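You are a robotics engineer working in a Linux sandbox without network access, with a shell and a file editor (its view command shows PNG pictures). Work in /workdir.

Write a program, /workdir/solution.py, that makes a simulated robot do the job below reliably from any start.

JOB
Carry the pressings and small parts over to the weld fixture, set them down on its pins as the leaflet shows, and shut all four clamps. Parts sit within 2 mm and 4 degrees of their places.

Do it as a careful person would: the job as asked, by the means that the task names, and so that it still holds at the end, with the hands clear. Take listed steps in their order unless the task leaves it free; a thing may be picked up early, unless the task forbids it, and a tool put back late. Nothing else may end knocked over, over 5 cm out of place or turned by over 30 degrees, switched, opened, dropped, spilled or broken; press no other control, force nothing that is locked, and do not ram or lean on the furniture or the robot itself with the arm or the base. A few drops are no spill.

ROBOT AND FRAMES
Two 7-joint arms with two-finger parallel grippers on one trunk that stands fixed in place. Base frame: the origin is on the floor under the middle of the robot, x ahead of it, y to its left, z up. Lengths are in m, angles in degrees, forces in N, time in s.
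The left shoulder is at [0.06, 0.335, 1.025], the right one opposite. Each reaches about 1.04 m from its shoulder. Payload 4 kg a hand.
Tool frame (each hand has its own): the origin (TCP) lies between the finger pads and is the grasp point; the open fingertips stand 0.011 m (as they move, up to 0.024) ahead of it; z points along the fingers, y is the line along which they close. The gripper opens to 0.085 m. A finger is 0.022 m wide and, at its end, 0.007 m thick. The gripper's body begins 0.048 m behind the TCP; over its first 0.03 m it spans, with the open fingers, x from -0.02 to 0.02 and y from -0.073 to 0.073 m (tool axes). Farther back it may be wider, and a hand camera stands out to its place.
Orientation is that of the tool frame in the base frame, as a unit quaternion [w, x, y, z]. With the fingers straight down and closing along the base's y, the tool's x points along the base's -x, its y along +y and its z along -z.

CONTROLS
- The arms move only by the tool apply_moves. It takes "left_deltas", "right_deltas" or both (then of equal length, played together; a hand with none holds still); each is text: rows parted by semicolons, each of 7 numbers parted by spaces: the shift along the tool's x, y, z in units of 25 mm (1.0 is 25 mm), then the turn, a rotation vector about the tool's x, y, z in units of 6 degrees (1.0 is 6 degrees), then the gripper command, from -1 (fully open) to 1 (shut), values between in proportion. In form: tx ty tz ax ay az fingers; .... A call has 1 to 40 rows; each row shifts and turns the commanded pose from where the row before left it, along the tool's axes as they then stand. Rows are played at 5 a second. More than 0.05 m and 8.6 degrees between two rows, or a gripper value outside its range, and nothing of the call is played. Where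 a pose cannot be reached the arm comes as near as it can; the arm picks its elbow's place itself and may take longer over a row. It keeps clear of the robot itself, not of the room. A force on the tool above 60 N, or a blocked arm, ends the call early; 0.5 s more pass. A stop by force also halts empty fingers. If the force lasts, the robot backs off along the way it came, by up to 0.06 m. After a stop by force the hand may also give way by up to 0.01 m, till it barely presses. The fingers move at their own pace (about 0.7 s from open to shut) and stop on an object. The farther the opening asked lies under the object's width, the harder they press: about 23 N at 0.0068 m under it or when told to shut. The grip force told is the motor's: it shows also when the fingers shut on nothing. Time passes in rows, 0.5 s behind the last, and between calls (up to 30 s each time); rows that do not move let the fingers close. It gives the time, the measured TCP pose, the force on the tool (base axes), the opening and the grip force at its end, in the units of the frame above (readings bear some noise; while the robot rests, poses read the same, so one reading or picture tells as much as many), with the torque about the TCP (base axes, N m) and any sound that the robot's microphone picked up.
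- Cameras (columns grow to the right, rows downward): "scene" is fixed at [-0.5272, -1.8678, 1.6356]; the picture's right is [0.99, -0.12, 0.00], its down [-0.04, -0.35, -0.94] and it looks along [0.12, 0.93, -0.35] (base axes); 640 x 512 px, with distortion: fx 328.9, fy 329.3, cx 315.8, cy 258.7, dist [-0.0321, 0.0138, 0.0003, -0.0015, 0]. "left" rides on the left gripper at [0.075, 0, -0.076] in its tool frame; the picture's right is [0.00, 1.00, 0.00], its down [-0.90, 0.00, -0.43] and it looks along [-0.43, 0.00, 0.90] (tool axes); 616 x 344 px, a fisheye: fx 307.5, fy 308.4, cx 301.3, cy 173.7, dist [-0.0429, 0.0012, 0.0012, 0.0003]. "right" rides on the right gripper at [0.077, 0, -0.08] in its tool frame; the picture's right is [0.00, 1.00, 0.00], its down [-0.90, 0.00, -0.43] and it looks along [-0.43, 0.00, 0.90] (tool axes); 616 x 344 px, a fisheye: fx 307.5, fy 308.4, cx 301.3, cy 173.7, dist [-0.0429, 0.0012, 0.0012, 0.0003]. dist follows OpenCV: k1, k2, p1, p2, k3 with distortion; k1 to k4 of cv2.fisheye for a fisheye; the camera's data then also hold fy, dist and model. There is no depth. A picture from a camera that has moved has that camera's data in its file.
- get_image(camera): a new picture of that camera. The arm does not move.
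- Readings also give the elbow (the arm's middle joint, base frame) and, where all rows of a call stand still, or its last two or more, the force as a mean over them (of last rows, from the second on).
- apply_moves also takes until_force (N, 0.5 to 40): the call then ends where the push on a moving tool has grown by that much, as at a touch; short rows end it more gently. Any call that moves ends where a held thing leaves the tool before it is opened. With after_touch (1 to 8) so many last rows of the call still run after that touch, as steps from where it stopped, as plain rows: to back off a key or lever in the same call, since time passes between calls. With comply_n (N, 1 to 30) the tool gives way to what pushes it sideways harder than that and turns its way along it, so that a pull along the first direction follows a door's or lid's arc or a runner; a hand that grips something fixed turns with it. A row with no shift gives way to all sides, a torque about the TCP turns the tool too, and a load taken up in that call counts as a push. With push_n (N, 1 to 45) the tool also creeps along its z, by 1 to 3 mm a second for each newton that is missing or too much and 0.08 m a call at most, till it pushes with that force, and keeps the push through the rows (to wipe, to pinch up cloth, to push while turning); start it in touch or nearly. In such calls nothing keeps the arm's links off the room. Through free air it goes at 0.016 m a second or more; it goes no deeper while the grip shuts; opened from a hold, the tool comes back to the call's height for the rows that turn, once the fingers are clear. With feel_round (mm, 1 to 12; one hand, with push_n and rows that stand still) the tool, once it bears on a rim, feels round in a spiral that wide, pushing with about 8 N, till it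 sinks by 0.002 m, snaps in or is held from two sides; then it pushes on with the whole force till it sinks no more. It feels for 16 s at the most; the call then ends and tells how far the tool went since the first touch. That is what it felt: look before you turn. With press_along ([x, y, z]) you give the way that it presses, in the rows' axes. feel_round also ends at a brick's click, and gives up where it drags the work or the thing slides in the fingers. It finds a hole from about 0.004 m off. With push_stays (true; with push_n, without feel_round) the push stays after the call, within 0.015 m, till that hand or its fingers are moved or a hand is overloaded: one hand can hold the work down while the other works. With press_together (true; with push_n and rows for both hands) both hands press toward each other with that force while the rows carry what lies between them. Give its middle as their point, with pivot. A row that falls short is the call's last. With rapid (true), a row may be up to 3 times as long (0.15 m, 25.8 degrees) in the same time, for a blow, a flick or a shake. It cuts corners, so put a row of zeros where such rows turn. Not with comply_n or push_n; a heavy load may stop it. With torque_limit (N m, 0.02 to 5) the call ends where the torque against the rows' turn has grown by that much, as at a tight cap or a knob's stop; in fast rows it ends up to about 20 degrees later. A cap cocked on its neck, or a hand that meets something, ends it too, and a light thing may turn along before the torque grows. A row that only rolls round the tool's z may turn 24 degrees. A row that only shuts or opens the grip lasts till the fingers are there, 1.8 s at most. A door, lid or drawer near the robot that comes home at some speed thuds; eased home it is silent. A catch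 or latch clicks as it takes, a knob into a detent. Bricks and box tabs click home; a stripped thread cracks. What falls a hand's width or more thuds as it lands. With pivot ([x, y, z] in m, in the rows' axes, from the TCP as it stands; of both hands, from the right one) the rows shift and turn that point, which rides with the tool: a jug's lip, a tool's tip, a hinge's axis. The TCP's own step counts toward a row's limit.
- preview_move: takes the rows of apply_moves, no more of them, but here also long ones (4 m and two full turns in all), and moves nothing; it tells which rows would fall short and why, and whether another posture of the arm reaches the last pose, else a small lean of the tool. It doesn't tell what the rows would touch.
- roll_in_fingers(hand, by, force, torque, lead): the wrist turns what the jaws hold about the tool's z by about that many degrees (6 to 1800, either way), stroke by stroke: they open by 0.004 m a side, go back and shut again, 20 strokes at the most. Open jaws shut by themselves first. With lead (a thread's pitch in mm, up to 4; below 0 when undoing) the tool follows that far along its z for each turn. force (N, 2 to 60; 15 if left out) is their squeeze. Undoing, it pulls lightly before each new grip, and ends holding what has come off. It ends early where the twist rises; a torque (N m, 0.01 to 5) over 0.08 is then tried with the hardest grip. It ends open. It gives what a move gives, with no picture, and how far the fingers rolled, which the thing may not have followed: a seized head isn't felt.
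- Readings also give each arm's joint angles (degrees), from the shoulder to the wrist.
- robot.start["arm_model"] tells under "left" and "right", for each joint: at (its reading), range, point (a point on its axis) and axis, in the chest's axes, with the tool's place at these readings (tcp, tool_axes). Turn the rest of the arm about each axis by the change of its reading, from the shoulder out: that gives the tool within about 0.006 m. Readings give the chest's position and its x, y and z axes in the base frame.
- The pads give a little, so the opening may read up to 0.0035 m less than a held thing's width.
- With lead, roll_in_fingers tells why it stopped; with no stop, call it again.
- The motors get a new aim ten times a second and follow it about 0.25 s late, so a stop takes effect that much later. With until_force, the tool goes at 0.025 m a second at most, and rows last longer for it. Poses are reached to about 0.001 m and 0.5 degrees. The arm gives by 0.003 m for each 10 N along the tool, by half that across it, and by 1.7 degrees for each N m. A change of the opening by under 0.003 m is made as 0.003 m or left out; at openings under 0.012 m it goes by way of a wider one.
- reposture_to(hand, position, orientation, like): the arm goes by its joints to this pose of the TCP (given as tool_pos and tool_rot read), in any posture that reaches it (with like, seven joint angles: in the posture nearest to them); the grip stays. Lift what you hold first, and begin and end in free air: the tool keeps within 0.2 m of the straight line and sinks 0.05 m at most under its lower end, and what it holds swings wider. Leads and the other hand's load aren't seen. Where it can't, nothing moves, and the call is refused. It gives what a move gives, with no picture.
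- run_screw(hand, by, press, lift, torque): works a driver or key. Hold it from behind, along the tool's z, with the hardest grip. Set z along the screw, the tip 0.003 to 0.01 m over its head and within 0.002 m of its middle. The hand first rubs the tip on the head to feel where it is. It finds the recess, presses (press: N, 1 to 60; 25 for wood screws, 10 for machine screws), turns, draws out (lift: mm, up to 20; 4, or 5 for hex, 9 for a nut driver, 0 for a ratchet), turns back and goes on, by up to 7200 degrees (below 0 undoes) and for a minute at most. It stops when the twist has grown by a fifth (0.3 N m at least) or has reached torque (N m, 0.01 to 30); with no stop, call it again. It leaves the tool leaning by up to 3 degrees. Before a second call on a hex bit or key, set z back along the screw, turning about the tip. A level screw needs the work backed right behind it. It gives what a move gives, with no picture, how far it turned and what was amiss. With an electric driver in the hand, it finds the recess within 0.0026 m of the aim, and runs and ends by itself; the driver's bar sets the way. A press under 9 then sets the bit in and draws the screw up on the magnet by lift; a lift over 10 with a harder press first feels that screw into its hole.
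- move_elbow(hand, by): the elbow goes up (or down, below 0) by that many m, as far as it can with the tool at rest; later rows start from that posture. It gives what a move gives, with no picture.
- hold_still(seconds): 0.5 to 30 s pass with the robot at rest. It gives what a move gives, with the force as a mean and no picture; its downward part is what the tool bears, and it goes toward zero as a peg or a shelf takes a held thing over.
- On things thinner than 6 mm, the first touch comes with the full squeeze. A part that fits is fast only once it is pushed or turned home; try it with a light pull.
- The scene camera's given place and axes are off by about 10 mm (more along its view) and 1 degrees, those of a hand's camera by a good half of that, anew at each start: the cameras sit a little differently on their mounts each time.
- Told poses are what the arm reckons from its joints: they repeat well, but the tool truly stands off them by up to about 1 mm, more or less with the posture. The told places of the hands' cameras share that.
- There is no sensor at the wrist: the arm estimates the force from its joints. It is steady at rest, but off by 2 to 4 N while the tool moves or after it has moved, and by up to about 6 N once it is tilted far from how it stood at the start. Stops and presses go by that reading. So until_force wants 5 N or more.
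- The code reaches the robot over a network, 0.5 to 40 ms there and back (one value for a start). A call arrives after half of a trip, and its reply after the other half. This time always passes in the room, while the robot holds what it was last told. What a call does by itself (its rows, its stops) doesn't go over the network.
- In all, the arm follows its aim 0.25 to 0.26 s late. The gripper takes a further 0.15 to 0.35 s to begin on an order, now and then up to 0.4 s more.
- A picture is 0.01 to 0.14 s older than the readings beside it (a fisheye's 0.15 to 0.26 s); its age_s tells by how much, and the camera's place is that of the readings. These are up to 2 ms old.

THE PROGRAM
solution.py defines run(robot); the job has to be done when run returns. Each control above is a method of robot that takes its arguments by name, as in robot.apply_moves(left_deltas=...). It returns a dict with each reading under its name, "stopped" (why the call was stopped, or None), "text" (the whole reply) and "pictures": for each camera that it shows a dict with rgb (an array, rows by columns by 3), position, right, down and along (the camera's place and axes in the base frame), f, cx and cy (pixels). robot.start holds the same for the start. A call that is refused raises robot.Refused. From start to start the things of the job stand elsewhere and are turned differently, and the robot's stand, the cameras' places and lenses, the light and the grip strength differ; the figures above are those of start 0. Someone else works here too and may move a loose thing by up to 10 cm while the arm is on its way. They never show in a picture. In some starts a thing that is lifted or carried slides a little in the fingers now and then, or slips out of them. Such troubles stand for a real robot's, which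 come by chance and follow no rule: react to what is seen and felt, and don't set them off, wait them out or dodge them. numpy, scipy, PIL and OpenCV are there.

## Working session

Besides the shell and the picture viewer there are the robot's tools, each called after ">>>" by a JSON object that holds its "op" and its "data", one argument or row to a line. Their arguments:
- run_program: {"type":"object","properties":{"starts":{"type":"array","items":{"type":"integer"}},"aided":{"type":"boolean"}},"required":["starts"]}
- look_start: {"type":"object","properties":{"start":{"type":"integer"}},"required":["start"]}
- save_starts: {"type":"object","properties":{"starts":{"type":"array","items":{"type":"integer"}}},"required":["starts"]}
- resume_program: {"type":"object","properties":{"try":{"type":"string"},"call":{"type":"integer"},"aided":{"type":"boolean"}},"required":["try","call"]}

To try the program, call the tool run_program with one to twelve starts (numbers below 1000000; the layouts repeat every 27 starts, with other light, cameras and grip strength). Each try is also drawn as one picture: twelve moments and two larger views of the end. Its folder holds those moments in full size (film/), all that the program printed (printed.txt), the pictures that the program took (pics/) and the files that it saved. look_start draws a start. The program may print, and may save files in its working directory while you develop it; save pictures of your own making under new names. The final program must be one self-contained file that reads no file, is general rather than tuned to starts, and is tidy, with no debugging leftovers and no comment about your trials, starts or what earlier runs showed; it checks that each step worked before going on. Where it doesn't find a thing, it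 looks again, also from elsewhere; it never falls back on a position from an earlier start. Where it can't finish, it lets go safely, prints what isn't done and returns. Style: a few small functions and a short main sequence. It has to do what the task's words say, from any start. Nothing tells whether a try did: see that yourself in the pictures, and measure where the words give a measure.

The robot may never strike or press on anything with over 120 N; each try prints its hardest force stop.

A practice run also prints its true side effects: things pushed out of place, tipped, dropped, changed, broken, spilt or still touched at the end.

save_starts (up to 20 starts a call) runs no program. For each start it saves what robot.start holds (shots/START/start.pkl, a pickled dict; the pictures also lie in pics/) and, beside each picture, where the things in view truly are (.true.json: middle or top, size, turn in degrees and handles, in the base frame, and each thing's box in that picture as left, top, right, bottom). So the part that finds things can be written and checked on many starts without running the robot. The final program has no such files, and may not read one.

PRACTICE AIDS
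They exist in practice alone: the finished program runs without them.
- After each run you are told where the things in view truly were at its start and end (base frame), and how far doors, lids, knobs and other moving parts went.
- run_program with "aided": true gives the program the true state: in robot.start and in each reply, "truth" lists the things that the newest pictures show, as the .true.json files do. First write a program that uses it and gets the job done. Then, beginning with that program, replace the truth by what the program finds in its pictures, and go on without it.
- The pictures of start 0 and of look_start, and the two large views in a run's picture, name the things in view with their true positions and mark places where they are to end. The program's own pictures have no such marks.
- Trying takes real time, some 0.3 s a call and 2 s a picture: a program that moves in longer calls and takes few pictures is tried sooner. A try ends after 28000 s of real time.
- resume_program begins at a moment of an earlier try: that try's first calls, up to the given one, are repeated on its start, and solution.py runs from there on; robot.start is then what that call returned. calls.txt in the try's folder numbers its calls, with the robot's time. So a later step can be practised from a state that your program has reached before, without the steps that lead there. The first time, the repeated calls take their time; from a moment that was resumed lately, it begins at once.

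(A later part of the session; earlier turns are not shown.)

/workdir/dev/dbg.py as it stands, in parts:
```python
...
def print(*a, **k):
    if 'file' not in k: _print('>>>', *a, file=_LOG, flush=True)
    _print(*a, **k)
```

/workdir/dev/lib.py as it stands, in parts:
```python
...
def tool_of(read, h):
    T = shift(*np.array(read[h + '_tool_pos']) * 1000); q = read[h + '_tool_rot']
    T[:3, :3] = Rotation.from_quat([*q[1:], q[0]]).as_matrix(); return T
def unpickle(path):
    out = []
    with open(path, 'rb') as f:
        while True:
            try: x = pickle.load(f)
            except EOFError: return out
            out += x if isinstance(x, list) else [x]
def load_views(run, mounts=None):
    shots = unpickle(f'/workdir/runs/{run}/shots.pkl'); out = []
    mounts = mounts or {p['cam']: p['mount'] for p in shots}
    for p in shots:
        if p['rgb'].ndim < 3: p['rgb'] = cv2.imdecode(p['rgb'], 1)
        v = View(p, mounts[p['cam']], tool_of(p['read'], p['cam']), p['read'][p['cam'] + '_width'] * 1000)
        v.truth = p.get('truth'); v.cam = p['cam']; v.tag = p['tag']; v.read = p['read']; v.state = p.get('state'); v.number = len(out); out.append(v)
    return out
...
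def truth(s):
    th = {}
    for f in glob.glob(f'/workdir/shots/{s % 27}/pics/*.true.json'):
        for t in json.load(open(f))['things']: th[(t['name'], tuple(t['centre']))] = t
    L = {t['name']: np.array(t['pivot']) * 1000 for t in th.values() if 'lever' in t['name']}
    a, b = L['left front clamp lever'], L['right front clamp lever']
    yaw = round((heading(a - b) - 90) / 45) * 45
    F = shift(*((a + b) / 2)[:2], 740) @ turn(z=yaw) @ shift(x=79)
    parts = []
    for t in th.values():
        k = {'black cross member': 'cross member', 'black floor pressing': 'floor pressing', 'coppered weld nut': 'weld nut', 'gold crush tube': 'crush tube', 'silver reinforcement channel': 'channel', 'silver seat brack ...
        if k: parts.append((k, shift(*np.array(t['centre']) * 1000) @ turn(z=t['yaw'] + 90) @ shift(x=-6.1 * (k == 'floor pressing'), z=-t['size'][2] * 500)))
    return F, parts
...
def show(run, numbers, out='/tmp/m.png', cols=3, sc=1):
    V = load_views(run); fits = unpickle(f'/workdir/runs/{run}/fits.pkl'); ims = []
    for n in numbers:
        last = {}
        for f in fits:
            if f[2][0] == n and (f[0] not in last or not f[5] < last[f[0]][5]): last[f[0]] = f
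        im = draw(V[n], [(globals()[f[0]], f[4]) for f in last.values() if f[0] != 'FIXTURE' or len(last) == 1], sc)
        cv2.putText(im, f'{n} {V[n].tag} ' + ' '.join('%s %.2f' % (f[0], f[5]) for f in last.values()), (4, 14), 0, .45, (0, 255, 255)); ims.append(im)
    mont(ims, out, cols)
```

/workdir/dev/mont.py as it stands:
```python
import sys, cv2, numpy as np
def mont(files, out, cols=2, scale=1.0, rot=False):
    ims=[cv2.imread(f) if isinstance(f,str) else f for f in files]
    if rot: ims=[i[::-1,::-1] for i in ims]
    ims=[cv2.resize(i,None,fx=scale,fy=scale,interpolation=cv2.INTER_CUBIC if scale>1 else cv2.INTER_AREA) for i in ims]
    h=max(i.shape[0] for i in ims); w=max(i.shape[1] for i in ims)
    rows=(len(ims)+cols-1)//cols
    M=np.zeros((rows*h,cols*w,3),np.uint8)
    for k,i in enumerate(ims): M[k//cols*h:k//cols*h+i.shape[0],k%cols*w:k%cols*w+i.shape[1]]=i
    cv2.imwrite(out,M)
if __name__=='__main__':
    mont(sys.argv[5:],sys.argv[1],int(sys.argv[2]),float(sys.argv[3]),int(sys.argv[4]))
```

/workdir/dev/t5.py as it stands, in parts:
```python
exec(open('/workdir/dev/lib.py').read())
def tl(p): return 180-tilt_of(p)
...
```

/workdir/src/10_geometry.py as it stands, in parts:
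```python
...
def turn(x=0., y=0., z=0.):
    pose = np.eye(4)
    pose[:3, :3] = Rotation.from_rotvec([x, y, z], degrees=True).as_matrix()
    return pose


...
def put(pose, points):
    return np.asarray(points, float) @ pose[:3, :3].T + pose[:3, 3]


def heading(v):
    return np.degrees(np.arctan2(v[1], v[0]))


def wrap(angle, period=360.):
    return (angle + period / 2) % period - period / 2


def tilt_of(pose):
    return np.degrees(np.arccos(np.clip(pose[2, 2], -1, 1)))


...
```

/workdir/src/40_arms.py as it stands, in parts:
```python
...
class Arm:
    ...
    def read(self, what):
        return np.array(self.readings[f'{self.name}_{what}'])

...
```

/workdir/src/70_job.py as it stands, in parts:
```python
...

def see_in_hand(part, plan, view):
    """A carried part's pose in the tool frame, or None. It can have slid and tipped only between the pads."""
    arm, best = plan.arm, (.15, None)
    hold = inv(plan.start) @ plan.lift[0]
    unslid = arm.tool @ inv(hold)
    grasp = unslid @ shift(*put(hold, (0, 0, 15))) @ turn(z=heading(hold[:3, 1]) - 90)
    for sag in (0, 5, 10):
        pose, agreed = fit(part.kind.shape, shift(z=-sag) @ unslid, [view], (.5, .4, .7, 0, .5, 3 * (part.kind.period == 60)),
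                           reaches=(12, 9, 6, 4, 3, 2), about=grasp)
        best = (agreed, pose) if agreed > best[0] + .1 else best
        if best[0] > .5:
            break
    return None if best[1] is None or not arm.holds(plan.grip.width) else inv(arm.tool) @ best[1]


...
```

View /tmp/m.png

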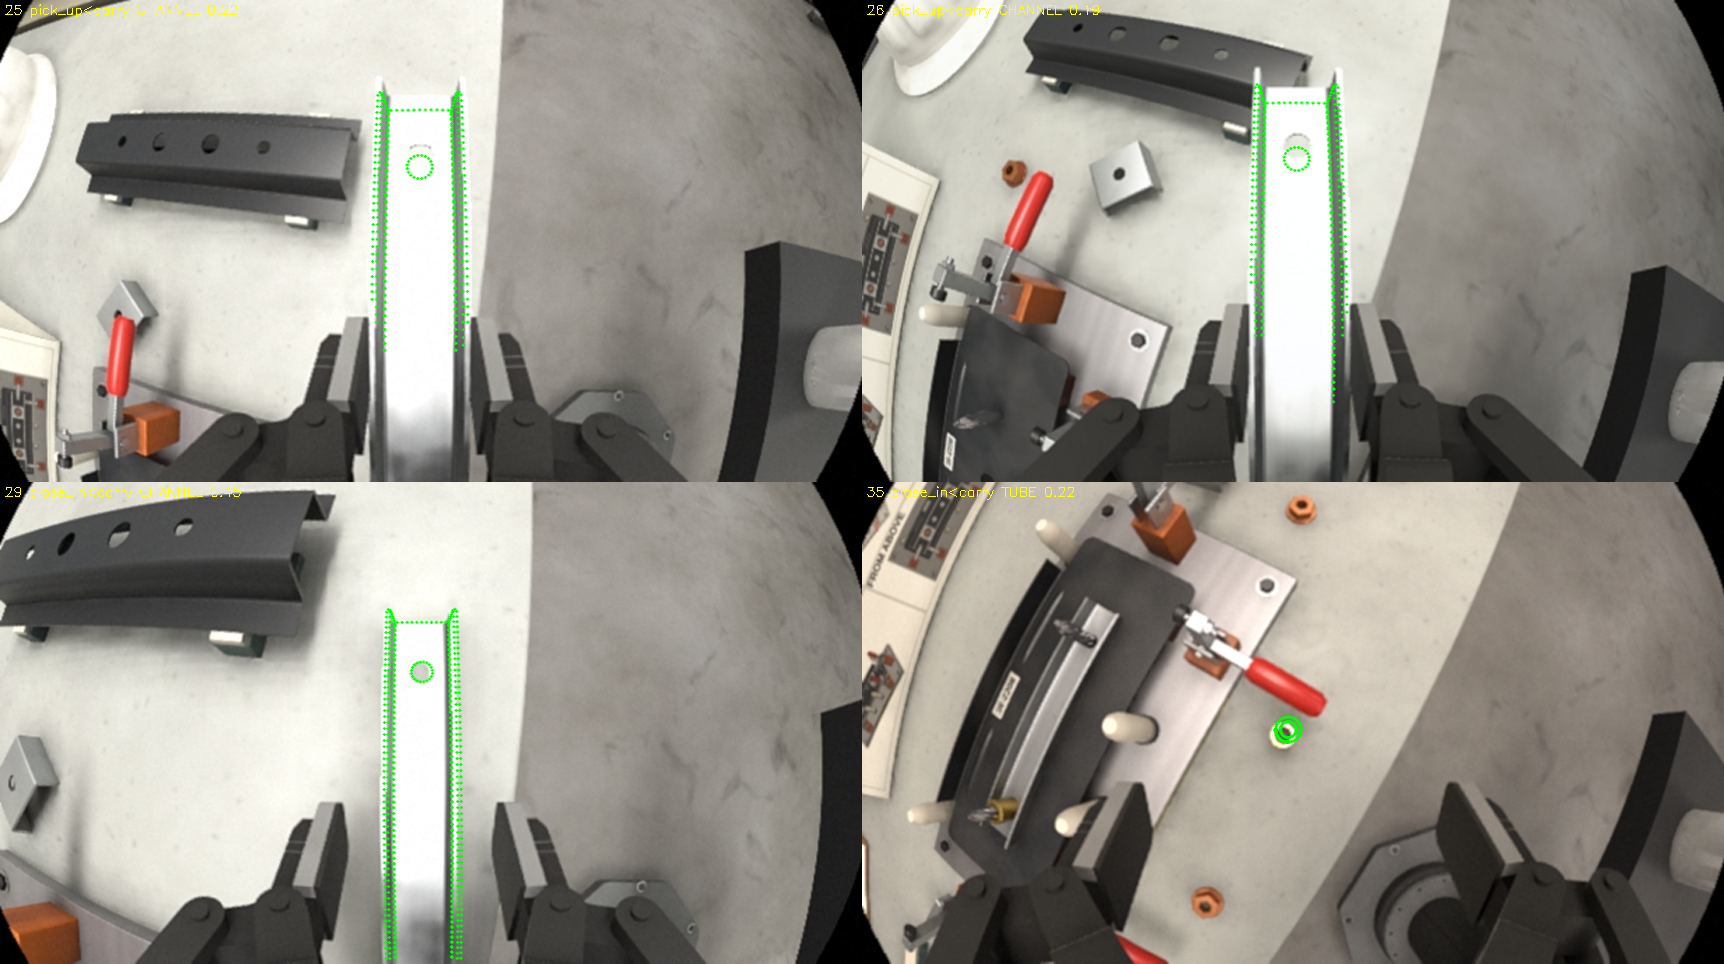

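```bash
cd /workdir && cat > dev/inhand.py <<'E'
exec(open('/workdir/dev/lib.py').read())
_K = {'black cross member': 'CROSS', 'black floor pressing': 'FLOOR', 'coppered weld nut': 'NUT', 'gold crush tube': 'TUBE', 'silver reinforcement channel': 'CHANNEL', 'silver seat bracket': 'BRACKET'}
def mid(n):
    c=globals()[n].corners; return (c.min(0)+c.max(0))/2
for run in sys.argv[1:]:
    shots=unpickle(f'/workdir/runs/{run}/shots.pkl'); fits=unpickle(f'/workdir/runs/{run}/fits.pkl'); print('==',run)
    done=set()
    for f in fits:
        if not f[1].startswith('see_in_hand') or f[2][0] in done: continue
        n=f[2][0]; done.add(n); p=shots[n]; T=tool_of(p['read'],p['cam'])
        th=p['truth']['things'] if isinstance(p['truth'],dict) else p['truth']
        c=[t for t in th if _K.get(t['name'])==f[0]]
        if not c: print(n,'none'); continue
        t=min(c,key=lambda t:np.linalg.norm(np.array(t['centre'])*1000-T[:3,3])); tc=np.array(t['centre'])*1000
        R=turn(z=heading(T[:3,1])-90)[:3,:3]
        e0=R.T@(tc-put(f[3],mid(f[0]))); e1=R.T@(tc-put(f[4],mid(f[0])))
        print('%3d %-8s %-8s true-unslid'%(n,f[0],f[1].split('<')[1]),e0.round(1),'true-fit',e1.round(1),'q %.2f'%f[5],'tilt true %s prior %.1f fit %.1f'%(t.get('tilt'),tilt_of(f[3]),tilt_of(f[4])),'dyaw %.1f'%wrap(t['yaw']+90-heading(f[4][:3,0]),{'NUT':60,'TUBE':1}.get(f[0],180)))
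E
python3 dev/inhand.py 013_start18 013_start24 013_start16 013_start11 013_start6 | cut -c1-170
```

```text
== 013_start18
 19 FLOOR    pick_up  true-unslid [-2.5  0.5  0.2] true-fit [-1.   0.7  1. ] q 0.53 tilt true 1 prior 0.1 fit 0.1 dyaw 0.0
 20 FLOOR    lower    true-unslid [-3.3  0.7  0.8] true-fit [-1.4  1.1  1. ] q 0.62 tilt true 12 prior 11.1 fit 11.1 dyaw -0.1
 21 FLOOR    lower    true-unslid [-4.1  0.9  1.1] true-fit [-3.   1.4  1.5] q 0.58 tilt true 10 prior 9.0 fit 9.0 dyaw 0.3
 25 CHANNEL  pick_up  true-unslid [-0.2  1.3 -1.2] true-fit [-0.6  2.6 -0.9] q 0.69 tilt true 0 prior 0.1 fit 0.3 dyaw -0.0
 26 CHANNEL  lower    true-unslid [-1.3  0.7 -1.2] true-fit [-1.3  2.3 -0.5] q 0.70 tilt true 2 prior 1.8 fit 1.8 dyaw -0.1
 27 CHANNEL  lower    true-unslid [-1.4  0.8 -1.4] true-fit [-1.6  2.3 -1.2] q 0.69 tilt true 0 prior 0.2 fit 0.2 dyaw 0.3
 31 TUBE     pick_up  true-unslid [-1.   1.5 -0.2] true-fit [-0.5  1.4 -0.2] q 0.82 tilt true 0 prior 0.1 fit 0.3 dyaw 0.4
 32 TUBE     lower    true-unslid [-0.4  0.7 -0.6] true-fit [ 0.   1.  -0.3] q 0.79 tilt true 0 prior 0.4 fit 0.2 dyaw 0.3
 33 TUBE     lower    true-unslid [-0.3  0.7  0.1] true-fit [0.1 0.7 0.1] q 0.80 tilt true 0 prior 0.4 fit 0.1 dyaw -0.3
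 40 TUBE     pick_up  true-unslid [ 0.2 -0.1  1.4] true-fit [-0.5  0.4  1.1] q 0.77 tilt true 0 prior 0.3 fit 0.5 dyaw -0.0
 41 TUBE     lower    true-unslid [-0.3 -0.7  0.2] true-fit [-1.1 -0.8  0.1] q 0.79 tilt true 0 prior 0.2 fit 0.1 dyaw 0.2
 42 TUBE     lower    true-unslid [ 0.1 -0.3  0.8] true-fit [-0.4 -0.4  0.5] q 0.68 tilt true 1 prior 0.4 fit 0.5 dyaw -0.2
 46 CROSS    pick_up  true-unslid [-1.5 -0.3 -0.7] true-fit [-1.2 -0.5 -0.1] q 0.42 tilt true 0 prior 0.2 fit 0.2 dyaw -0.2
 47 CROSS    lower    true-unslid [-1.9  0.5 -0.8] true-fit [-2.   0.5  0.2] q 0.66 tilt true 0 prior 0.0 fit 0.1 dyaw 0.3
 48 CROSS    lower    true-unslid [-1.5  0.2 -0.5] true-fit [-1.5  0.2 -0.5] q 0.74 tilt true 0 prior 0.1 fit 0.2 dyaw -0.3
 52 BRACKET  pick_up  true-unslid [-0.1  1.2 -0.5] true-fit [0.2 1.7 0.2] q 0.55 tilt true 0 prior 0.2 fit 0.2 dyaw -0.3
 53 BRACKET  lower    true-unslid [-0.1  0.3 -0.5] true-fit [ 0.2  1.2 -0.2] q 0.42 tilt true 0 prior 0.4 fit 0.2 dyaw 0.2
 54 BRACKET  lower    true-unslid [-1.   0.3 -0.2] true-fit [-1.2  1.2  0.6] q 0.39 tilt true 0 prior 0.2 fit 0.2 dyaw 0.7
 55 BRACKET  lower    true-unslid [-1.   0.8 -0.9] true-fit [-1.2  1.6 -0. ] q 0.37 tilt true 1 prior 0.4 fit 0.4 dyaw 0.2
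 59 BRACKET  pick_up  true-unslid [-0.2 -0.3  0.9] true-fit [ 0.5 -0.5 -0.6] q 0.76 tilt true 0 prior 0.1 fit 0.1 dyaw -0.8
 60 BRACKET  lower    true-unslid [-1.4 -0.2  0.3] true-fit [-1.7  0.1 -1.5] q 0.78 tilt true 0 prior 0.1 fit 0.2 dyaw -0.9
 61 BRACKET  lower    true-unslid [-1.2  0.3 -0.2] true-fit [-1.2  1.  -2. ] q 0.64 tilt true 0 prior 0.4 fit 0.3 dyaw -0.8
 65 BRACKET  pick_up  true-unslid [-0.5 -0.7 -0.6] true-fit [-0.4 -0.6 -0. ] q 0.71 tilt true 0 prior 0.3 fit 0.3 dyaw -1.3
 66 BRACKET  lower    true-unslid [-0.5 -0.2  0.1] true-fit [-0.2 -0.5  0.5] q 0.80 tilt true 0 prior 0.1 fit 0.1 dyaw -1.0
 67 BRACKET  lower    true-unslid [-0.3 -1.5 -0.6] true-fit [-0.2 -1.6 -0.6] q 0.74 tilt true 1 prior 0.5 fit 0.3 dyaw -0.7
 71 BRACKET  pick_up  true-unslid [-1.3 -0.1  1.5] true-fit [-1.6  0.1  0.4] q 0.35 tilt true 0 prior 0.4 fit 0.3 dyaw -0.3
 72 BRACKET  lower    true-unslid [-0.9 -0.4  0.2] true-fit [-1.7 -0.2 -1.2] q 0.49 tilt true 1 prior 0.4 fit 0.5 dyaw 0.1
 73 BRACKET  lower    true-unslid [-1.2 -0.1  0.1] true-fit [-2.1  0.4 -0.9] q 0.38 tilt true 0 prior 0.2 fit 0.3 dyaw -0.4
 77 NUT      pick_up  true-unslid [-2.3 -0.8  0.5] true-fit [-1.3 -0.8  0.6] q 0.72 tilt true 0 prior 0.3 fit 0.3 dyaw 0.2
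 78 NUT      lower    true-unslid [-1.7 -0.9 -0.3] true-fit [-0.7 -1.3 -0.2] q 0.62 tilt true 0 prior 0.4 fit 0.3 dyaw 0.2
 79 NUT      lower    true-unslid [-1.8 -0.4 -0.1] true-fit [-1.1 -0.3  0. ] q 0.55 tilt true 0 prior 0.2 fit 0.1 dyaw -0.5
 83 NUT      pick_up  true-unslid [-0.6 -0.8 -0. ] true-fit [-0.5 -1.  -0.2] q 0.75 tilt true 0 prior 0.1 fit 0.1 dyaw 0.3
 84 NUT      lower    true-unslid [-0.7 -0.5  0.1] true-fit [-0.9 -0.6 -0.2] q 0.66 tilt true 0 prior 0.1 fit 0.1 dyaw 0.0
 85 NUT      lower    true-unslid [-0.7 -0.8 -0.6] true-fit [-1.6 -0.6 -0.8] q 0.68 tilt true 0 prior 0.4 fit 0.5 dyaw 1.1
== 013_start24
 19 FLOOR    pick_up  true-unslid [-2.3 -0.5 -0.1] true-fit [-1.8  1.1 -0.7] q 0.76 tilt true 0 prior 0.2 fit 0.5 dyaw 0.5
 20 FLOOR    lower    true-unslid [-1.9 -0.2 -0.5] true-fit [-1.1  1.2  0.8] q 0.92 tilt true 8 prior 7.9 fit 7.9 dyaw 0.2
 21 FLOOR    lower    true-unslid [-1.6  0.4 -0.4] true-fit [-0.6  1.6  1. ] q 0.82 tilt true 7 prior 6.0 fit 6.0 dyaw 0.2
 25 CHANNEL  pick_up  true-unslid [-0.9 -0.3 -0.5] true-fit [-1.  -0.2  2. ] q 0.15 tilt true 0 prior 0.2 fit 1.1 dyaw -0.4
 30 CHANNEL  pick_up  true-unslid [-0.9  0.1 -0.9] true-fit [-1.  -0.8 -3.2] q 0.22 tilt true 0 prior 0.3 fit 1.0 dyaw 0.1
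 35 CHANNEL  pick_up  true-unslid [-0.7 -0.7 -0.3] true-fit [-1.5 -1.3 -2.1] q 0.40 tilt true 0 prior 0.0 fit 0.1 dyaw -0.3
 36 CHANNEL  lower    true-unslid [-1.3 -0.6 -0.7] true-fit [-2.3 -1.3 -2.6] q 0.54 tilt true 0 prior 0.3 fit 0.4 dyaw -0.0
 37 CHANNEL  lower    true-unslid [-1.2  0.2 -0.6] true-fit [-0.6  0.   0.8] q 0.48 tilt true 0 prior 0.2 fit 0.1 dyaw -0.1
 38 CHANNEL  lower    true-unslid [-1.5 -0.6 -1.1] true-fit [-2.5 -1.4 -2.8] q 0.53 tilt true 0 prior 0.4 fit 0.4 dyaw -0.5
 42 TUBE     pick_up  true-unslid [-0.9 -0.3  0.2] true-fit [-0.6 -0.1  0.1] q 0.70 tilt true 1 prior 0.3 fit 0.3 dyaw 0.5
 43 TUBE     lower    true-unslid [-2.1 -0.6  0.4] true-fit [-1.1 -0.9  1.1] q 0.66 tilt true 0 prior 0.2 fit 0.2 dyaw 0.5
 44 TUBE     lower    true-unslid [-0.8  0.1  0.5] true-fit [-0.2 -0.3  0.9] q 0.57 tilt true 1 prior 0.6 fit 0.6 dyaw 0.0
 48 TUBE     pick_up  true-unslid [ 0.3 -0.1  0.1] true-fit [-0.1 -0.3  0.1] q 0.60 tilt true 0 prior 0.3 fit 0.4 dyaw 0.0
 49 TUBE     lower    true-unslid [ 0.4 -0.5 -0.6] true-fit [ 0.1 -1.2 -0.5] q 0.72 tilt true 1 prior 0.3 fit 0.5 dyaw 0.4
 50 TUBE     lower    true-unslid [ 0.2 -0.  -0.2] true-fit [-0.2 -0.  -0.2] q 0.70 tilt true 1 prior 0.2 fit 0.1 dyaw 0.4
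 54 CROSS    pick_up  true-unslid [-0.7  0.3  0.4] true-fit [-0.9 -0.4 -0. ] q 0.42 tilt true 0 prior 0.2 fit 0.2 dyaw -0.6
 55 CROSS    lower    true-unslid [-0.4  0.  -0.6] true-fit [ 0.  -0.6 -0.7] q 0.72 tilt true 0 prior 0.2 fit 0.2 dyaw -0.5
 56 CROSS    lower    true-unslid [-1.1  0.3 -0.5] true-fit [-0.7 -0.5 -1.1] q 0.67 tilt true 0 prior 0.1 fit 0.1 dyaw -0.3
 60 BRACKET  pick_up  true-unslid [-0.9 -0.3 -0.2] true-fit [-0.8 -0.2 -1.5] q 0.45 tilt true 0 prior 0.2 fit 0.2 dyaw -0.7
 61 BRACKET  lower    true-unslid [-0.6 -0.3 -0.2] true-fit [-0.1 -0.3 -1.8] q 0.84 tilt true 0 prior 0.1 fit 0.5 dyaw -0.7
 62 BRACKET  lower    true-unslid [-0.4  0.  -0.1] true-fit [ 0.3 -0.4 -1.8] q 0.88 tilt true 0 prior 0.4 fit 0.5 dyaw -0.4
 66 BRACKET  pick_up  true-unslid [ 0.5  0.4 -0.2] true-fit [-0.2  0.6 -1.8] q 0.46 tilt true 0 prior 0.2 fit 0.2 dyaw -0.5
 67 BRACKET  lower    true-unslid [ 0.4  0.5 -0.5] true-fit [-0.9  0.9 -2.9] q 0.52 tilt true 0 prior 0.1 fit 0.4 dyaw -0.9
 68 BRACKET  lower    true-unslid [ 0.3  0.7 -0.3] true-fit [-0.7  1.  -2.4] q 0.66 tilt true 1 prior 0.3 fit 0.6 dyaw -0.4
 72 BRACKET  pick_up  true-unslid [-1.5 -0.1 -0.9] true-fit [-0.9 -0.5 -2. ] q 0.55 tilt true 0 prior 0.1 fit 0.5 dyaw -0.6
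 77 BRACKET  pick_up  true-unslid [-2.7 -0.2  0.4] true-fit [-1.5 -0.3 -1. ] q 0.39 tilt true 0 prior 0.4 fit 1.0 dyaw 1.2
 78 BRACKET  lower    true-unslid [-2.7 -0.1  0.6] true-fit [-1.7  0.1  0.2] q 0.44 tilt true 1 prior 0.8 fit 0.6 dyaw 0.3
 79 BRACKET  lower    true-unslid [-2.5  0.1  0.6] true-fit [-1.4  0.3 -0.1] q 0.54 tilt true 1 prior 0.3 fit 0.3 dyaw 0.7
 83 NUT      pick_up  true-unslid [-1.6  0.4  0.6] true-fit [-1.4  0.5  0.2] q 0.81 tilt true 1 prior 0.2 fit 0.4 dyaw -0.7
 84 NUT      lower    true-unslid [-1.6 -0.3  0.5] true-fit [-1.1 -0.3  0.3] q 0.51 tilt true 1 prior 0.6 fit 0.3 dyaw -0.7
 85 NUT      lower    true-unslid [-0.7  0.1  0.1] true-fit [-0.4  0.1 -0.2] q 0.66 tilt true 0 prior 0.3 fit 0.1 dyaw -0.4
 93 NUT      pick_up  true-unslid [-1.5 -0.  -0.4] true-fit [-1.   0.1 -0.5] q 0.78 tilt true 0 prior 0.3 fit 0.7 dyaw -1.0
 94 NUT      lower    true-unslid [-1.6  0.1 -0.1] true-fit [-1.   0.1 -0.1] q 0.54 tilt true 0 prior 0.3 fit 0.1 dyaw 0.9
 95 NUT      lower    true-unslid [-1.2 -0.4 -0.9] true-fit [-0.9 -0.6 -0.9] q 0.70 tilt true 0 prior 0.4 fit 0.3 dyaw -1.3
 96 NUT      lower    true-unslid [-1.2 -0.4 -0.7] true-fit [-0.9 -0.3 -0.7] q 0.70 tilt true 0 prior 0.4 fit 0.2 dyaw -0.8
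== 013_start16
 16 FLOOR    pick_up  true-unslid [-1.  -0.2 -6.5] true-fit [-0.8  1.5 -4.9] q 0.23 tilt true 12 prior 5.9 fit 5.9 dyaw -0.1
 17 FLOOR    lower    true-unslid [-1.5  0.6 -5.6] true-fit [-1.5  2.8 -1.3] q 0.20 tilt true 7 prior 0.9 fit 1.2 dyaw 0.0
 18 FLOOR    lower    true-unslid [-1.1  0.1 -6.4] true-fit [-1.1  1.3 -4.9] q 0.26 tilt true 7 prior 0.8 fit 0.4 dyaw 0.5
 26 CHANNEL  pick_up  true-unslid [-2.3  0.2  0.1] true-fit [-1.3 -1.   4.1] q 0.25 tilt true 0 prior 0.1 fit 0.8 dyaw -0.5
 27 CHANNEL  lower    true-unslid [-1.9  0.2  0.7] true-fit [-0.9 -0.2  1. ] q 0.44 tilt true 1 prior 0.8 fit 0.2 dyaw -0.1
 28 CHANNEL  lower    true-unslid [-1.9  0.1  0.1] true-fit [-2.  -0.7  4.1] q 0.29 tilt true 1 prior 0.5 fit 1.5 dyaw -0.1
 29 CHANNEL  lower    true-unslid [-1.8  0.1  0.4] true-fit [-0.4 -0.4  0.4] q 0.48 tilt true 2 prior 2.1 fit 1.8 dyaw -0.1
 33 TUBE     pick_up  true-unslid [-0.1  0.6 -0.2] true-fit [ 0.1  0.5 -0.3] q 1.00 tilt true 0 prior 0.4 fit 0.4 dyaw -0.2
 34 TUBE     lower    true-unslid [-0.1 -0.1  0.4] true-fit [0.3 0.3 0.6] q 0.55 tilt true 1 prior 0.2 fit 0.2 dyaw -0.2
 35 TUBE     lower    true-unslid [-0.3  0.   0.3] true-fit [-0.1  0.1  0.4] q 0.70 tilt true 1 prior 0.2 fit 0.3 dyaw -0.2
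 39 TUBE     pick_up  true-unslid [-0.2  0.4  0.2] true-fit [-0.5  0.3 -0. ] q 1.00 tilt true 0 prior 0.2 fit 0.2 dyaw 0.3
 40 TUBE     lower    true-unslid [ 0.5  0.1 -0.5] true-fit [-0.3  0.4 -1. ] q 0.54 tilt true 2 prior 0.3 fit 0.2 dyaw -0.2
 41 TUBE     lower    true-unslid [ 1.   0.1 -0.3] true-fit [ 0.5  0.4 -0.8] q 0.65 tilt true 2 prior 0.4 fit 0.4 dyaw 0.5
 45 CROSS    pick_up  true-unslid [-0.4 -0.1 -4.4] true-fit [-0.2  0.2 -1. ] q 0.31 tilt true 8 prior 0.4 fit 2.4 dyaw 0.3
 46 CROSS    lower    true-unslid [ 0.  -0.6 -4.6] true-fit [-1.  -1.1  0.9] q 0.34 tilt true 8 prior 0.9 fit 1.9 dyaw -0.2
 47 CROSS    lower    true-unslid [-0.7 -0.5 -4.8] true-fit [-1.2 -1.1  0.1] q 0.38 tilt true 6 prior 3.0 fit 0.7 dyaw -0.1
 51 BRACKET  pick_up  true-unslid [-1.4  0.3  0.5] true-fit [-0.7  0.5 -1.2] q 0.41 tilt true 0 prior 0.1 fit 0.7 dyaw -0.2
 52 BRACKET  lower    true-unslid [-0.9  0.5  0.6] true-fit [-0.5  0.6 -1.1] q 0.51 tilt true 1 prior 0.7 fit 0.1 dyaw 0.6
 53 BRACKET  lower    true-unslid [-0.5  0.1  0.5] true-fit [-0.5  0.3 -0.9] q 0.48 tilt true 1 prior 0.8 fit 0.6 dyaw 0.2
 57 BRACKET  pick_up  true-unslid [-0.6  0.   0.5] true-fit [-0.3  0.5  0.2] q 0.67 tilt true 0 prior 0.4 fit 0.4 dyaw 0.6
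 58 BRACKET  lower    true-unslid [-1.2 -0.4  0.2] true-fit [-1.1 -0.6 -0.2] q 0.56 tilt true 0 prior 0.6 fit 0.5 dyaw 0.7
 59 BRACKET  lower    true-unslid [-0.7 -0.3 -0.1] true-fit [-0.7 -0.6 -0.6] q 0.60 tilt true 0 prior 0.6 fit 0.5 dyaw 0.7
 63 NUT      pick_up  true-unslid [-1.3  0.2 -0.1] true-fit [-0.5  0.5  0.1] q 0.71 tilt true 0 prior 0.2 fit 0.2 dyaw 8.4
 64 NUT      lower    true-unslid [-1.4 -0.1 -0.3] true-fit [-0.2 -0.1  0.1] q 0.61 tilt true 0 prior 0.2 fit 0.3 dyaw 4.4
 65 NUT      lower    true-unslid [-1.2  0.2 -0.6] true-fit [-0.2  0.4 -0.1] q 0.57 tilt true 0 prior 0.7 fit 0.5 dyaw 4.8
 69 NUT      pick_up  true-unslid [-0.2  0.3 -0.9] true-fit [-0.6  0.3 -0.7] q 0.79 tilt true 0 prior 0.2 fit 0.2 dyaw -0.0
 70 NUT      lower    true-unslid [-0.5  0.2 -1.1] true-fit [-0.7  0.6 -0.8] q 0.86 tilt true 0 prior 0.2 fit 0.1 dyaw -1.9
 71 NUT      lower    true-unslid [-0.3 -0.4 -0.7] true-fit [-0.5 -0.1 -0.3] q 0.84 tilt true 1 prior 0.3 fit 0.4 dyaw -0.4
 72 NUT      lower    true-unslid [-0.7  0.  -0.2] true-fit [-1.   0.3  0.3] q 0.87 tilt true 1 prior 0.3 fit 0.2 dyaw 0.2
== 013_start11
 19 FLOOR    pick_up  true-unslid [-1.1 -0.3 -0.8] true-fit [-1.3  1.7 -0.6] q 0.70 tilt true 11 prior 9.6 fit 9.9 dyaw 0.2
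 20 FLOOR    lower    true-unslid [-1.7 -0.6 -1.1] true-fit [-0.5  0.5  1.6] q 0.90 tilt true 9 prior 7.9 fit 7.9 dyaw 0.0
 21 FLOOR    lower    true-unslid [-1.3 -0.5 -1.1] true-fit [0.1 0.3 1.8] q 0.57 tilt true 6 prior 5.3 fit 5.2 dyaw 0.4
 25 CHANNEL  pick_up  true-unslid [-1.1  0.8 -0.1] true-fit [-0.2  1.2  1.4] q 0.59 tilt true 0 prior 0.5 fit 0.4 dyaw -0.1
 26 CHANNEL  lower    true-unslid [-1.3 -0.2  0.2] true-fit [-1.   0.2  1.3] q 0.43 tilt true 0 prior 0.4 fit 0.5 dyaw 0.3
 27 CHANNEL  lower    true-unslid [-0.8 -0.2 -0.6] true-fit [-1.8  1.2 -2.4] q 0.52 tilt true 0 prior 0.2 fit 0.6 dyaw -0.2
 28 CHANNEL  lower    true-unslid [-0.6 -0.1 -0. ] true-fit [-1.4  1.4 -2. ] q 0.56 tilt true 0 prior 0.3 fit 0.7 dyaw -0.2
 32 TUBE     pick_up  true-unslid [-0.9  0.7 -0.5] true-fit [-1.4  0.5 -1. ] q 0.92 tilt true 0 prior 0.2 fit 0.2 dyaw -0.5
 33 TUBE     lower    true-unslid [-0.9  0.1 -1. ] true-fit [-0.9  0.5 -1. ] q 0.53 tilt true 1 prior 0.2 fit 0.2 dyaw -0.0
 34 TUBE     lower    true-unslid [-0.5 -0.3 -0. ] true-fit [-0.7  0.2 -0. ] q 0.70 tilt true 1 prior 0.2 fit 0.3 dyaw -0.0
 38 TUBE     pick_up  true-unslid [-0.6 -0.1  0. ] true-fit [-1.1 -0.3 -0.5] q 0.96 tilt true 0 prior 0.1 fit 0.6 dyaw -0.4
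 39 TUBE     lower    true-unslid [-1.4 -0.3 -0.2] true-fit [-1.1  0.1  0.1] q 0.64 tilt true 0 prior 0.7 fit 0.7 dyaw -0.3
 40 TUBE     lower    true-unslid [-1.   0.  -0.2] true-fit [-0.9  0.1 -0.1] q 0.54 tilt true 0 prior 0.2 fit 0.2 dyaw -0.2
 44 CROSS    pick_up  true-unslid [-1.3  0.9  0. ] true-fit [-1.1  1.5 -0.1] q 0.51 tilt true 0 prior 0.3 fit 0.5 dyaw 0.1
 45 CROSS    lower    true-unslid [-1.2  0.1 -0.7] true-fit [-1.4  0.2 -1.2] q 0.62 tilt true 1 prior 0.5 fit 0.3 dyaw 0.2
 46 CROSS    lower    true-unslid [-0.5  0.5 -0.7] true-fit [-0.6  0.6 -1.4] q 0.62 tilt true 1 prior 0.2 fit 0.2 dyaw -0.4
 50 BRACKET  pick_up  true-unslid [-1.  -0.4  0.5] true-fit [-1.4 -0.2 -0.1] q 0.40 tilt true 0 prior 0.2 fit 0.2 dyaw 0.7
 51 BRACKET  lower    true-unslid [-0.3 -0.4  0.6] true-fit [ 0.1 -0.6 -0. ] q 0.63 tilt true 0 prior 0.4 fit 0.1 dyaw 0.8
 52 BRACKET  lower    true-unslid [-0.4 -0.5  0.6] true-fit [ 0.2 -0.8  0.5] q 0.68 tilt true 0 prior 0.4 fit 0.1 dyaw 0.3
 56 BRACKET  pick_up  true-unslid [-3.4  0.8  0.5] true-fit [-2.1  1.2 -0.3] q 0.64 tilt true 0 prior 0.2 fit 0.7 dyaw -0.8
 57 BRACKET  lower    true-unslid [-2.8  0.8 -0.1] true-fit [-2.1  1.1 -0.6] q 0.49 tilt true 1 prior 1.0 fit 0.4 dyaw -0.8
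 58 BRACKET  lower    true-unslid [-2.3  0.2  0.3] true-fit [-2.2 -0.1  0.1] q 0.53 tilt true 0 prior 0.2 fit 0.7 dyaw -1.2
 62 NUT      pick_up  true-unslid [-0.2  1.1  0. ] true-fit [-0.4  1.2  0.4] q 0.88 tilt true 0 prior 0.4 fit 0.4 dyaw 0.7
 63 NUT      lower    true-unslid [-0.1  0.8 -0.8] true-fit [-0.6  0.8 -0.2] q 0.94 tilt true 1 prior 0.2 fit 0.2 dyaw 0.3
 64 NUT      lower    true-unslid [ 0.5  1.2 -1.1] true-fit [-0.1  1.3 -0.8] q 0.84 tilt true 0 prior 0.4 fit 0.3 dyaw 1.2
 68 NUT      pick_up  true-unslid [-0.4  0.9  0.9] true-fit [-0.6  0.7  0.2] q 0.72 tilt true 0 prior 0.2 fit 0.4 dyaw 1.1
 69 NUT      lower    true-unslid [-0.9  0.5  1. ] true-fit [-1.   0.7  0.4] q 0.58 tilt true 0 prior 0.3 fit 0.3 dyaw 1.0
 70 NUT      lower    true-unslid [-1.3  0.3  0.3] true-fit [-1.7  0.5 -0.1] q 0.61 tilt true 1 prior 0.3 fit 0.2 dyaw 1.2
== 013_start6
 19 FLOOR    pick_up  true-unslid [-2.8 -0.4  0.3] true-fit [-1.7 -0.5  1.9] q 0.68 tilt true 1 prior 0.5 fit 0.5 dyaw 0.2
 20 FLOOR    lower    true-unslid [-2.7  0.4  0.4] true-fit [-1.   1.4  1.6] q 0.82 tilt true 9 prior 8.0 fit 8.0 dyaw 0.6
 21 FLOOR    lower    true-unslid [-2.3 -0.5  0.8] true-fit [-0.8  0.4  2.1] q 0.79 tilt true 7 prior 6.2 fit 6.2 dyaw -0.0
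 22 FLOOR    lower    true-unslid [-2.3 -0.7  0.3] true-fit [-0.9  0.5  1.7] q 0.79 tilt true 7 prior 6.0 fit 6.0 dyaw 0.5
 26 CHANNEL  pick_up  true-unslid [-1.   0.2  0.1] true-fit [-0.   0.5  1.4] q 0.18 tilt true 0 prior 0.2 fit 0.2 dyaw 0.4
 31 CHANNEL  pick_up  true-unslid [-2.   0.3 -0.3] true-fit [-1.9 -0.7 -1.9] q 0.42 tilt true 0 prior 0.0 fit 0.9 dyaw 0.3
 32 CHANNEL  lower    true-unslid [-2.4 -0.  -0.3] true-fit [-0.7 -0.3  0.3] q 0.29 tilt true 1 prior 0.8 fit 0.5 dyaw 0.3
 33 CHANNEL  lower    true-unslid [-2.7 -0.4 -0.4] true-fit [-1.2 -0.6  0.3] q 0.30 tilt true 1 prior 0.7 fit 0.5 dyaw 0.3
 37 TUBE     pick_up  true-unslid [-1.  -0.6 -1.3] true-fit [-0.2 -0.6 -1.1] q 0.90 tilt true 1 prior 0.3 fit 0.2 dyaw -0.0
 38 TUBE     lower    true-unslid [-1.2 -0.1 -1. ] true-fit [-0.3  0.3 -0.7] q 0.73 tilt true 0 prior 0.2 fit 0.2 dyaw -0.2
 39 TUBE     lower    true-unslid [-1.1  0.4 -1.3] true-fit [-0.4  0.5 -1.2] q 0.80 tilt true 0 prior 0.3 fit 0.1 dyaw 0.3
 43 TUBE     pick_up  true-unslid [ 0.3 -0.2  1.2] true-fit [-0.4 -0.   0.8] q 0.89 tilt true 0 prior 0.1 fit 0.3 dyaw -0.1
 44 TUBE     lower    true-unslid [0.  0.  0.3] true-fit [-0.5  0.1  0. ] q 0.75 tilt true 1 prior 0.3 fit 0.3 dyaw -0.5
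 45 TUBE     lower    true-unslid [0.3 0.  0.9] true-fit [-0.1  0.4  0.6] q 0.83 tilt true 1 prior 0.3 fit 0.2 dyaw -0.0
 49 CROSS    pick_up  true-unslid [-1.6 -0.2 -0.2] true-fit [-0.4 -0.2 -0. ] q 0.41 tilt true 0 prior 0.1 fit 0.0 dyaw -0.1
 50 CROSS    lower    true-unslid [-1.8 -0.4  0. ] true-fit [-0.9 -0.8  0.6] q 0.75 tilt true 0 prior 0.2 fit 0.1 dyaw 0.4
 51 CROSS    lower    true-unslid [-1.3 -0.5 -0.1] true-fit [-0.2 -1.  -0.6] q 0.72 tilt true 0 prior 0.1 fit 0.1 dyaw -0.1
 59 BRACKET  pick_up  true-unslid [-0.4 -0.3  0.1] true-fit [-0.  -0.5 -1.6] q 0.55 tilt true 0 prior 0.1 fit 0.9 dyaw -0.7
 60 BRACKET  lower    true-unslid [-0.6  0.1  0.1] true-fit [-0.7 -0.5 -1. ] q 0.58 tilt true 1 prior 0.8 fit 0.5 dyaw -0.4
 61 BRACKET  lower    true-unslid [-1.1  0.1  0.7] true-fit [-1.1 -0.4 -0.8] q 0.49 tilt true 1 prior 0.8 fit 0.1 dyaw 0.1
 62 BRACKET  lower    true-unslid [-0.6  0.4  0.4] true-fit [-0.7  0.  -1.2] q 0.44 tilt true 1 prior 0.3 fit 0.4 dyaw 0.1
 66 BRACKET  pick_up  true-unslid [-0.2 -0.  -0.1] true-fit [-0.2 -0.2 -1.8] q 0.57 tilt true 0 prior 0.1 fit 1.0 dyaw 0.2
 67 BRACKET  lower    true-unslid [-1.2  0.7 -0.2] true-fit [-1.3  0.7 -1.6] q 0.57 tilt true 1 prior 1.3 fit 1.2 dyaw 0.7
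 68 BRACKET  lower    true-unslid [-0.9  0.5  0.6] true-fit [-0.9  0.8 -0.5] q 0.60 tilt true 0 prior 0.1 fit 1.1 dyaw 0.2
 69 BRACKET  lower    true-unslid [-0.3 -0.1  0.1] true-fit [-0.1  0.1 -0.9] q 0.62 tilt true 1 prior 1.1 fit 0.2 dyaw 0.2
 73 NUT      pick_up  true-unslid [-0.7 -0.2  0.1] true-fit [-0.2  0.3  0.2] q 0.61 tilt true 0 prior 0.2 fit 0.2 dyaw 0.7
 74 NUT      lower    true-unslid [-0.5 -0.  -0.5] true-fit [-0.1 -0.2 -0.5] q 0.69 tilt true 0 prior 0.2 fit 0.3 dyaw 1.1
 75 NUT      lower    true-unslid [-0.5  0.2  0.1] true-fit [-0.4 -0.1  0.2] q 0.65 tilt true 1 prior 0.5 fit 0.3 dyaw 0.8
 79 NUT      pick_up  true-unslid [-1.3  0.1  0.8] true-fit [-1.3  0.2  0.5] q 0.65 tilt true 0 prior 0.0 fit 0.1 dyaw 2.1
 80 NUT      lower    true-unslid [-0.3 -0.7  0.5] true-fit [-0.2 -0.8  0. ] q 0.61 tilt true 1 prior 0.4 fit 0.6 dyaw -0.3
 81 NUT      lower    true-unslid [-0.4  0.1  0.6] true-fit [-0.2  0.3  0.3] q 0.65 tilt true 0 prior 0.7 fit 0.5 dyaw 0.1
```

```bash
cd /workdir && ls runs/013_start24 runs/013_start24/film | head -40; grep -n -E " 49[0-9]\.| 51[0-9]\." runs/013_start24/calls.txt | cut -c1-300 | head -12; cat dev/exp_aim.py; cat runs/012_start0/printed.txt | cut -c1-900
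```

```text
runs/013_start24:
calls.txt
film
film.png
fits.pkl
pics
printed.txt
shots.pkl
solution.py
trace.txt

runs/013_start24/film:
00_0s.png
01_33s.png
02_70s.png
03_112s.png
04_141s.png
05_180s.png
06_266s.png
07_333s.png
08_412s.png
09_511s.png
10_711s.png
11_798s.png
289:289 491.6 s apply_moves
290:290 492.3 s apply_moves
291:291 497.6 s apply_moves
295:295 510.6 s apply_moves
296:296 511.6 s hold_still
297:297 511.6 s get_image
298:298 515.4 s apply_moves


def run(robot):
    np.set_printoptions(precision=1, suppress=True)
    b = Bench(robot); a = b.all_arms[0]
    T0 = a.tool
    def raw(poses, start, **o):
        r = robot.apply_moves(**a.rows(poses, start), **o); a.readings.update(r)
        t = r['text']; print(r['stopped'], '|', t[t.find('chest axes'):][90:420].replace('\n', ' '), '|', t[:60].replace('\n', ' '))
    far = shift(x=400, z=100) @ T0
    raw(path_through([T0, far], 30), T0); print('far', between(far, a.tool), a.tool[:3, 3])
    a.readings.update(robot.hold_still(seconds=1)); print('far held', between(far, a.tool)); M = a.tool
    raw(path_through([far, T0], 30), far); print('back', between(T0, a.tool), 'if reset:', between(M @ inv(far) @ T0, a.tool))
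None |  | clock: 2.2 left_tool_pos: [0.6737, 0.1363, 1.0693] left_tool
far [252.6   0.3  63.6   0.    0.    0. ] [ 673.7  136.3 1069.3]
far held [252.6   0.4  63.4  -0.   -0.1  -0. ]
None |  | clock: 7.6 left_tool_pos: [0.273, 0.1353, 0.9701] left_tool_
back [253.3  -0.7  62.8  -0.   -0.2  -0. ] if reset: [ 0.9 -1.1 -1.4 -0.  -0.1 -0. ]
```

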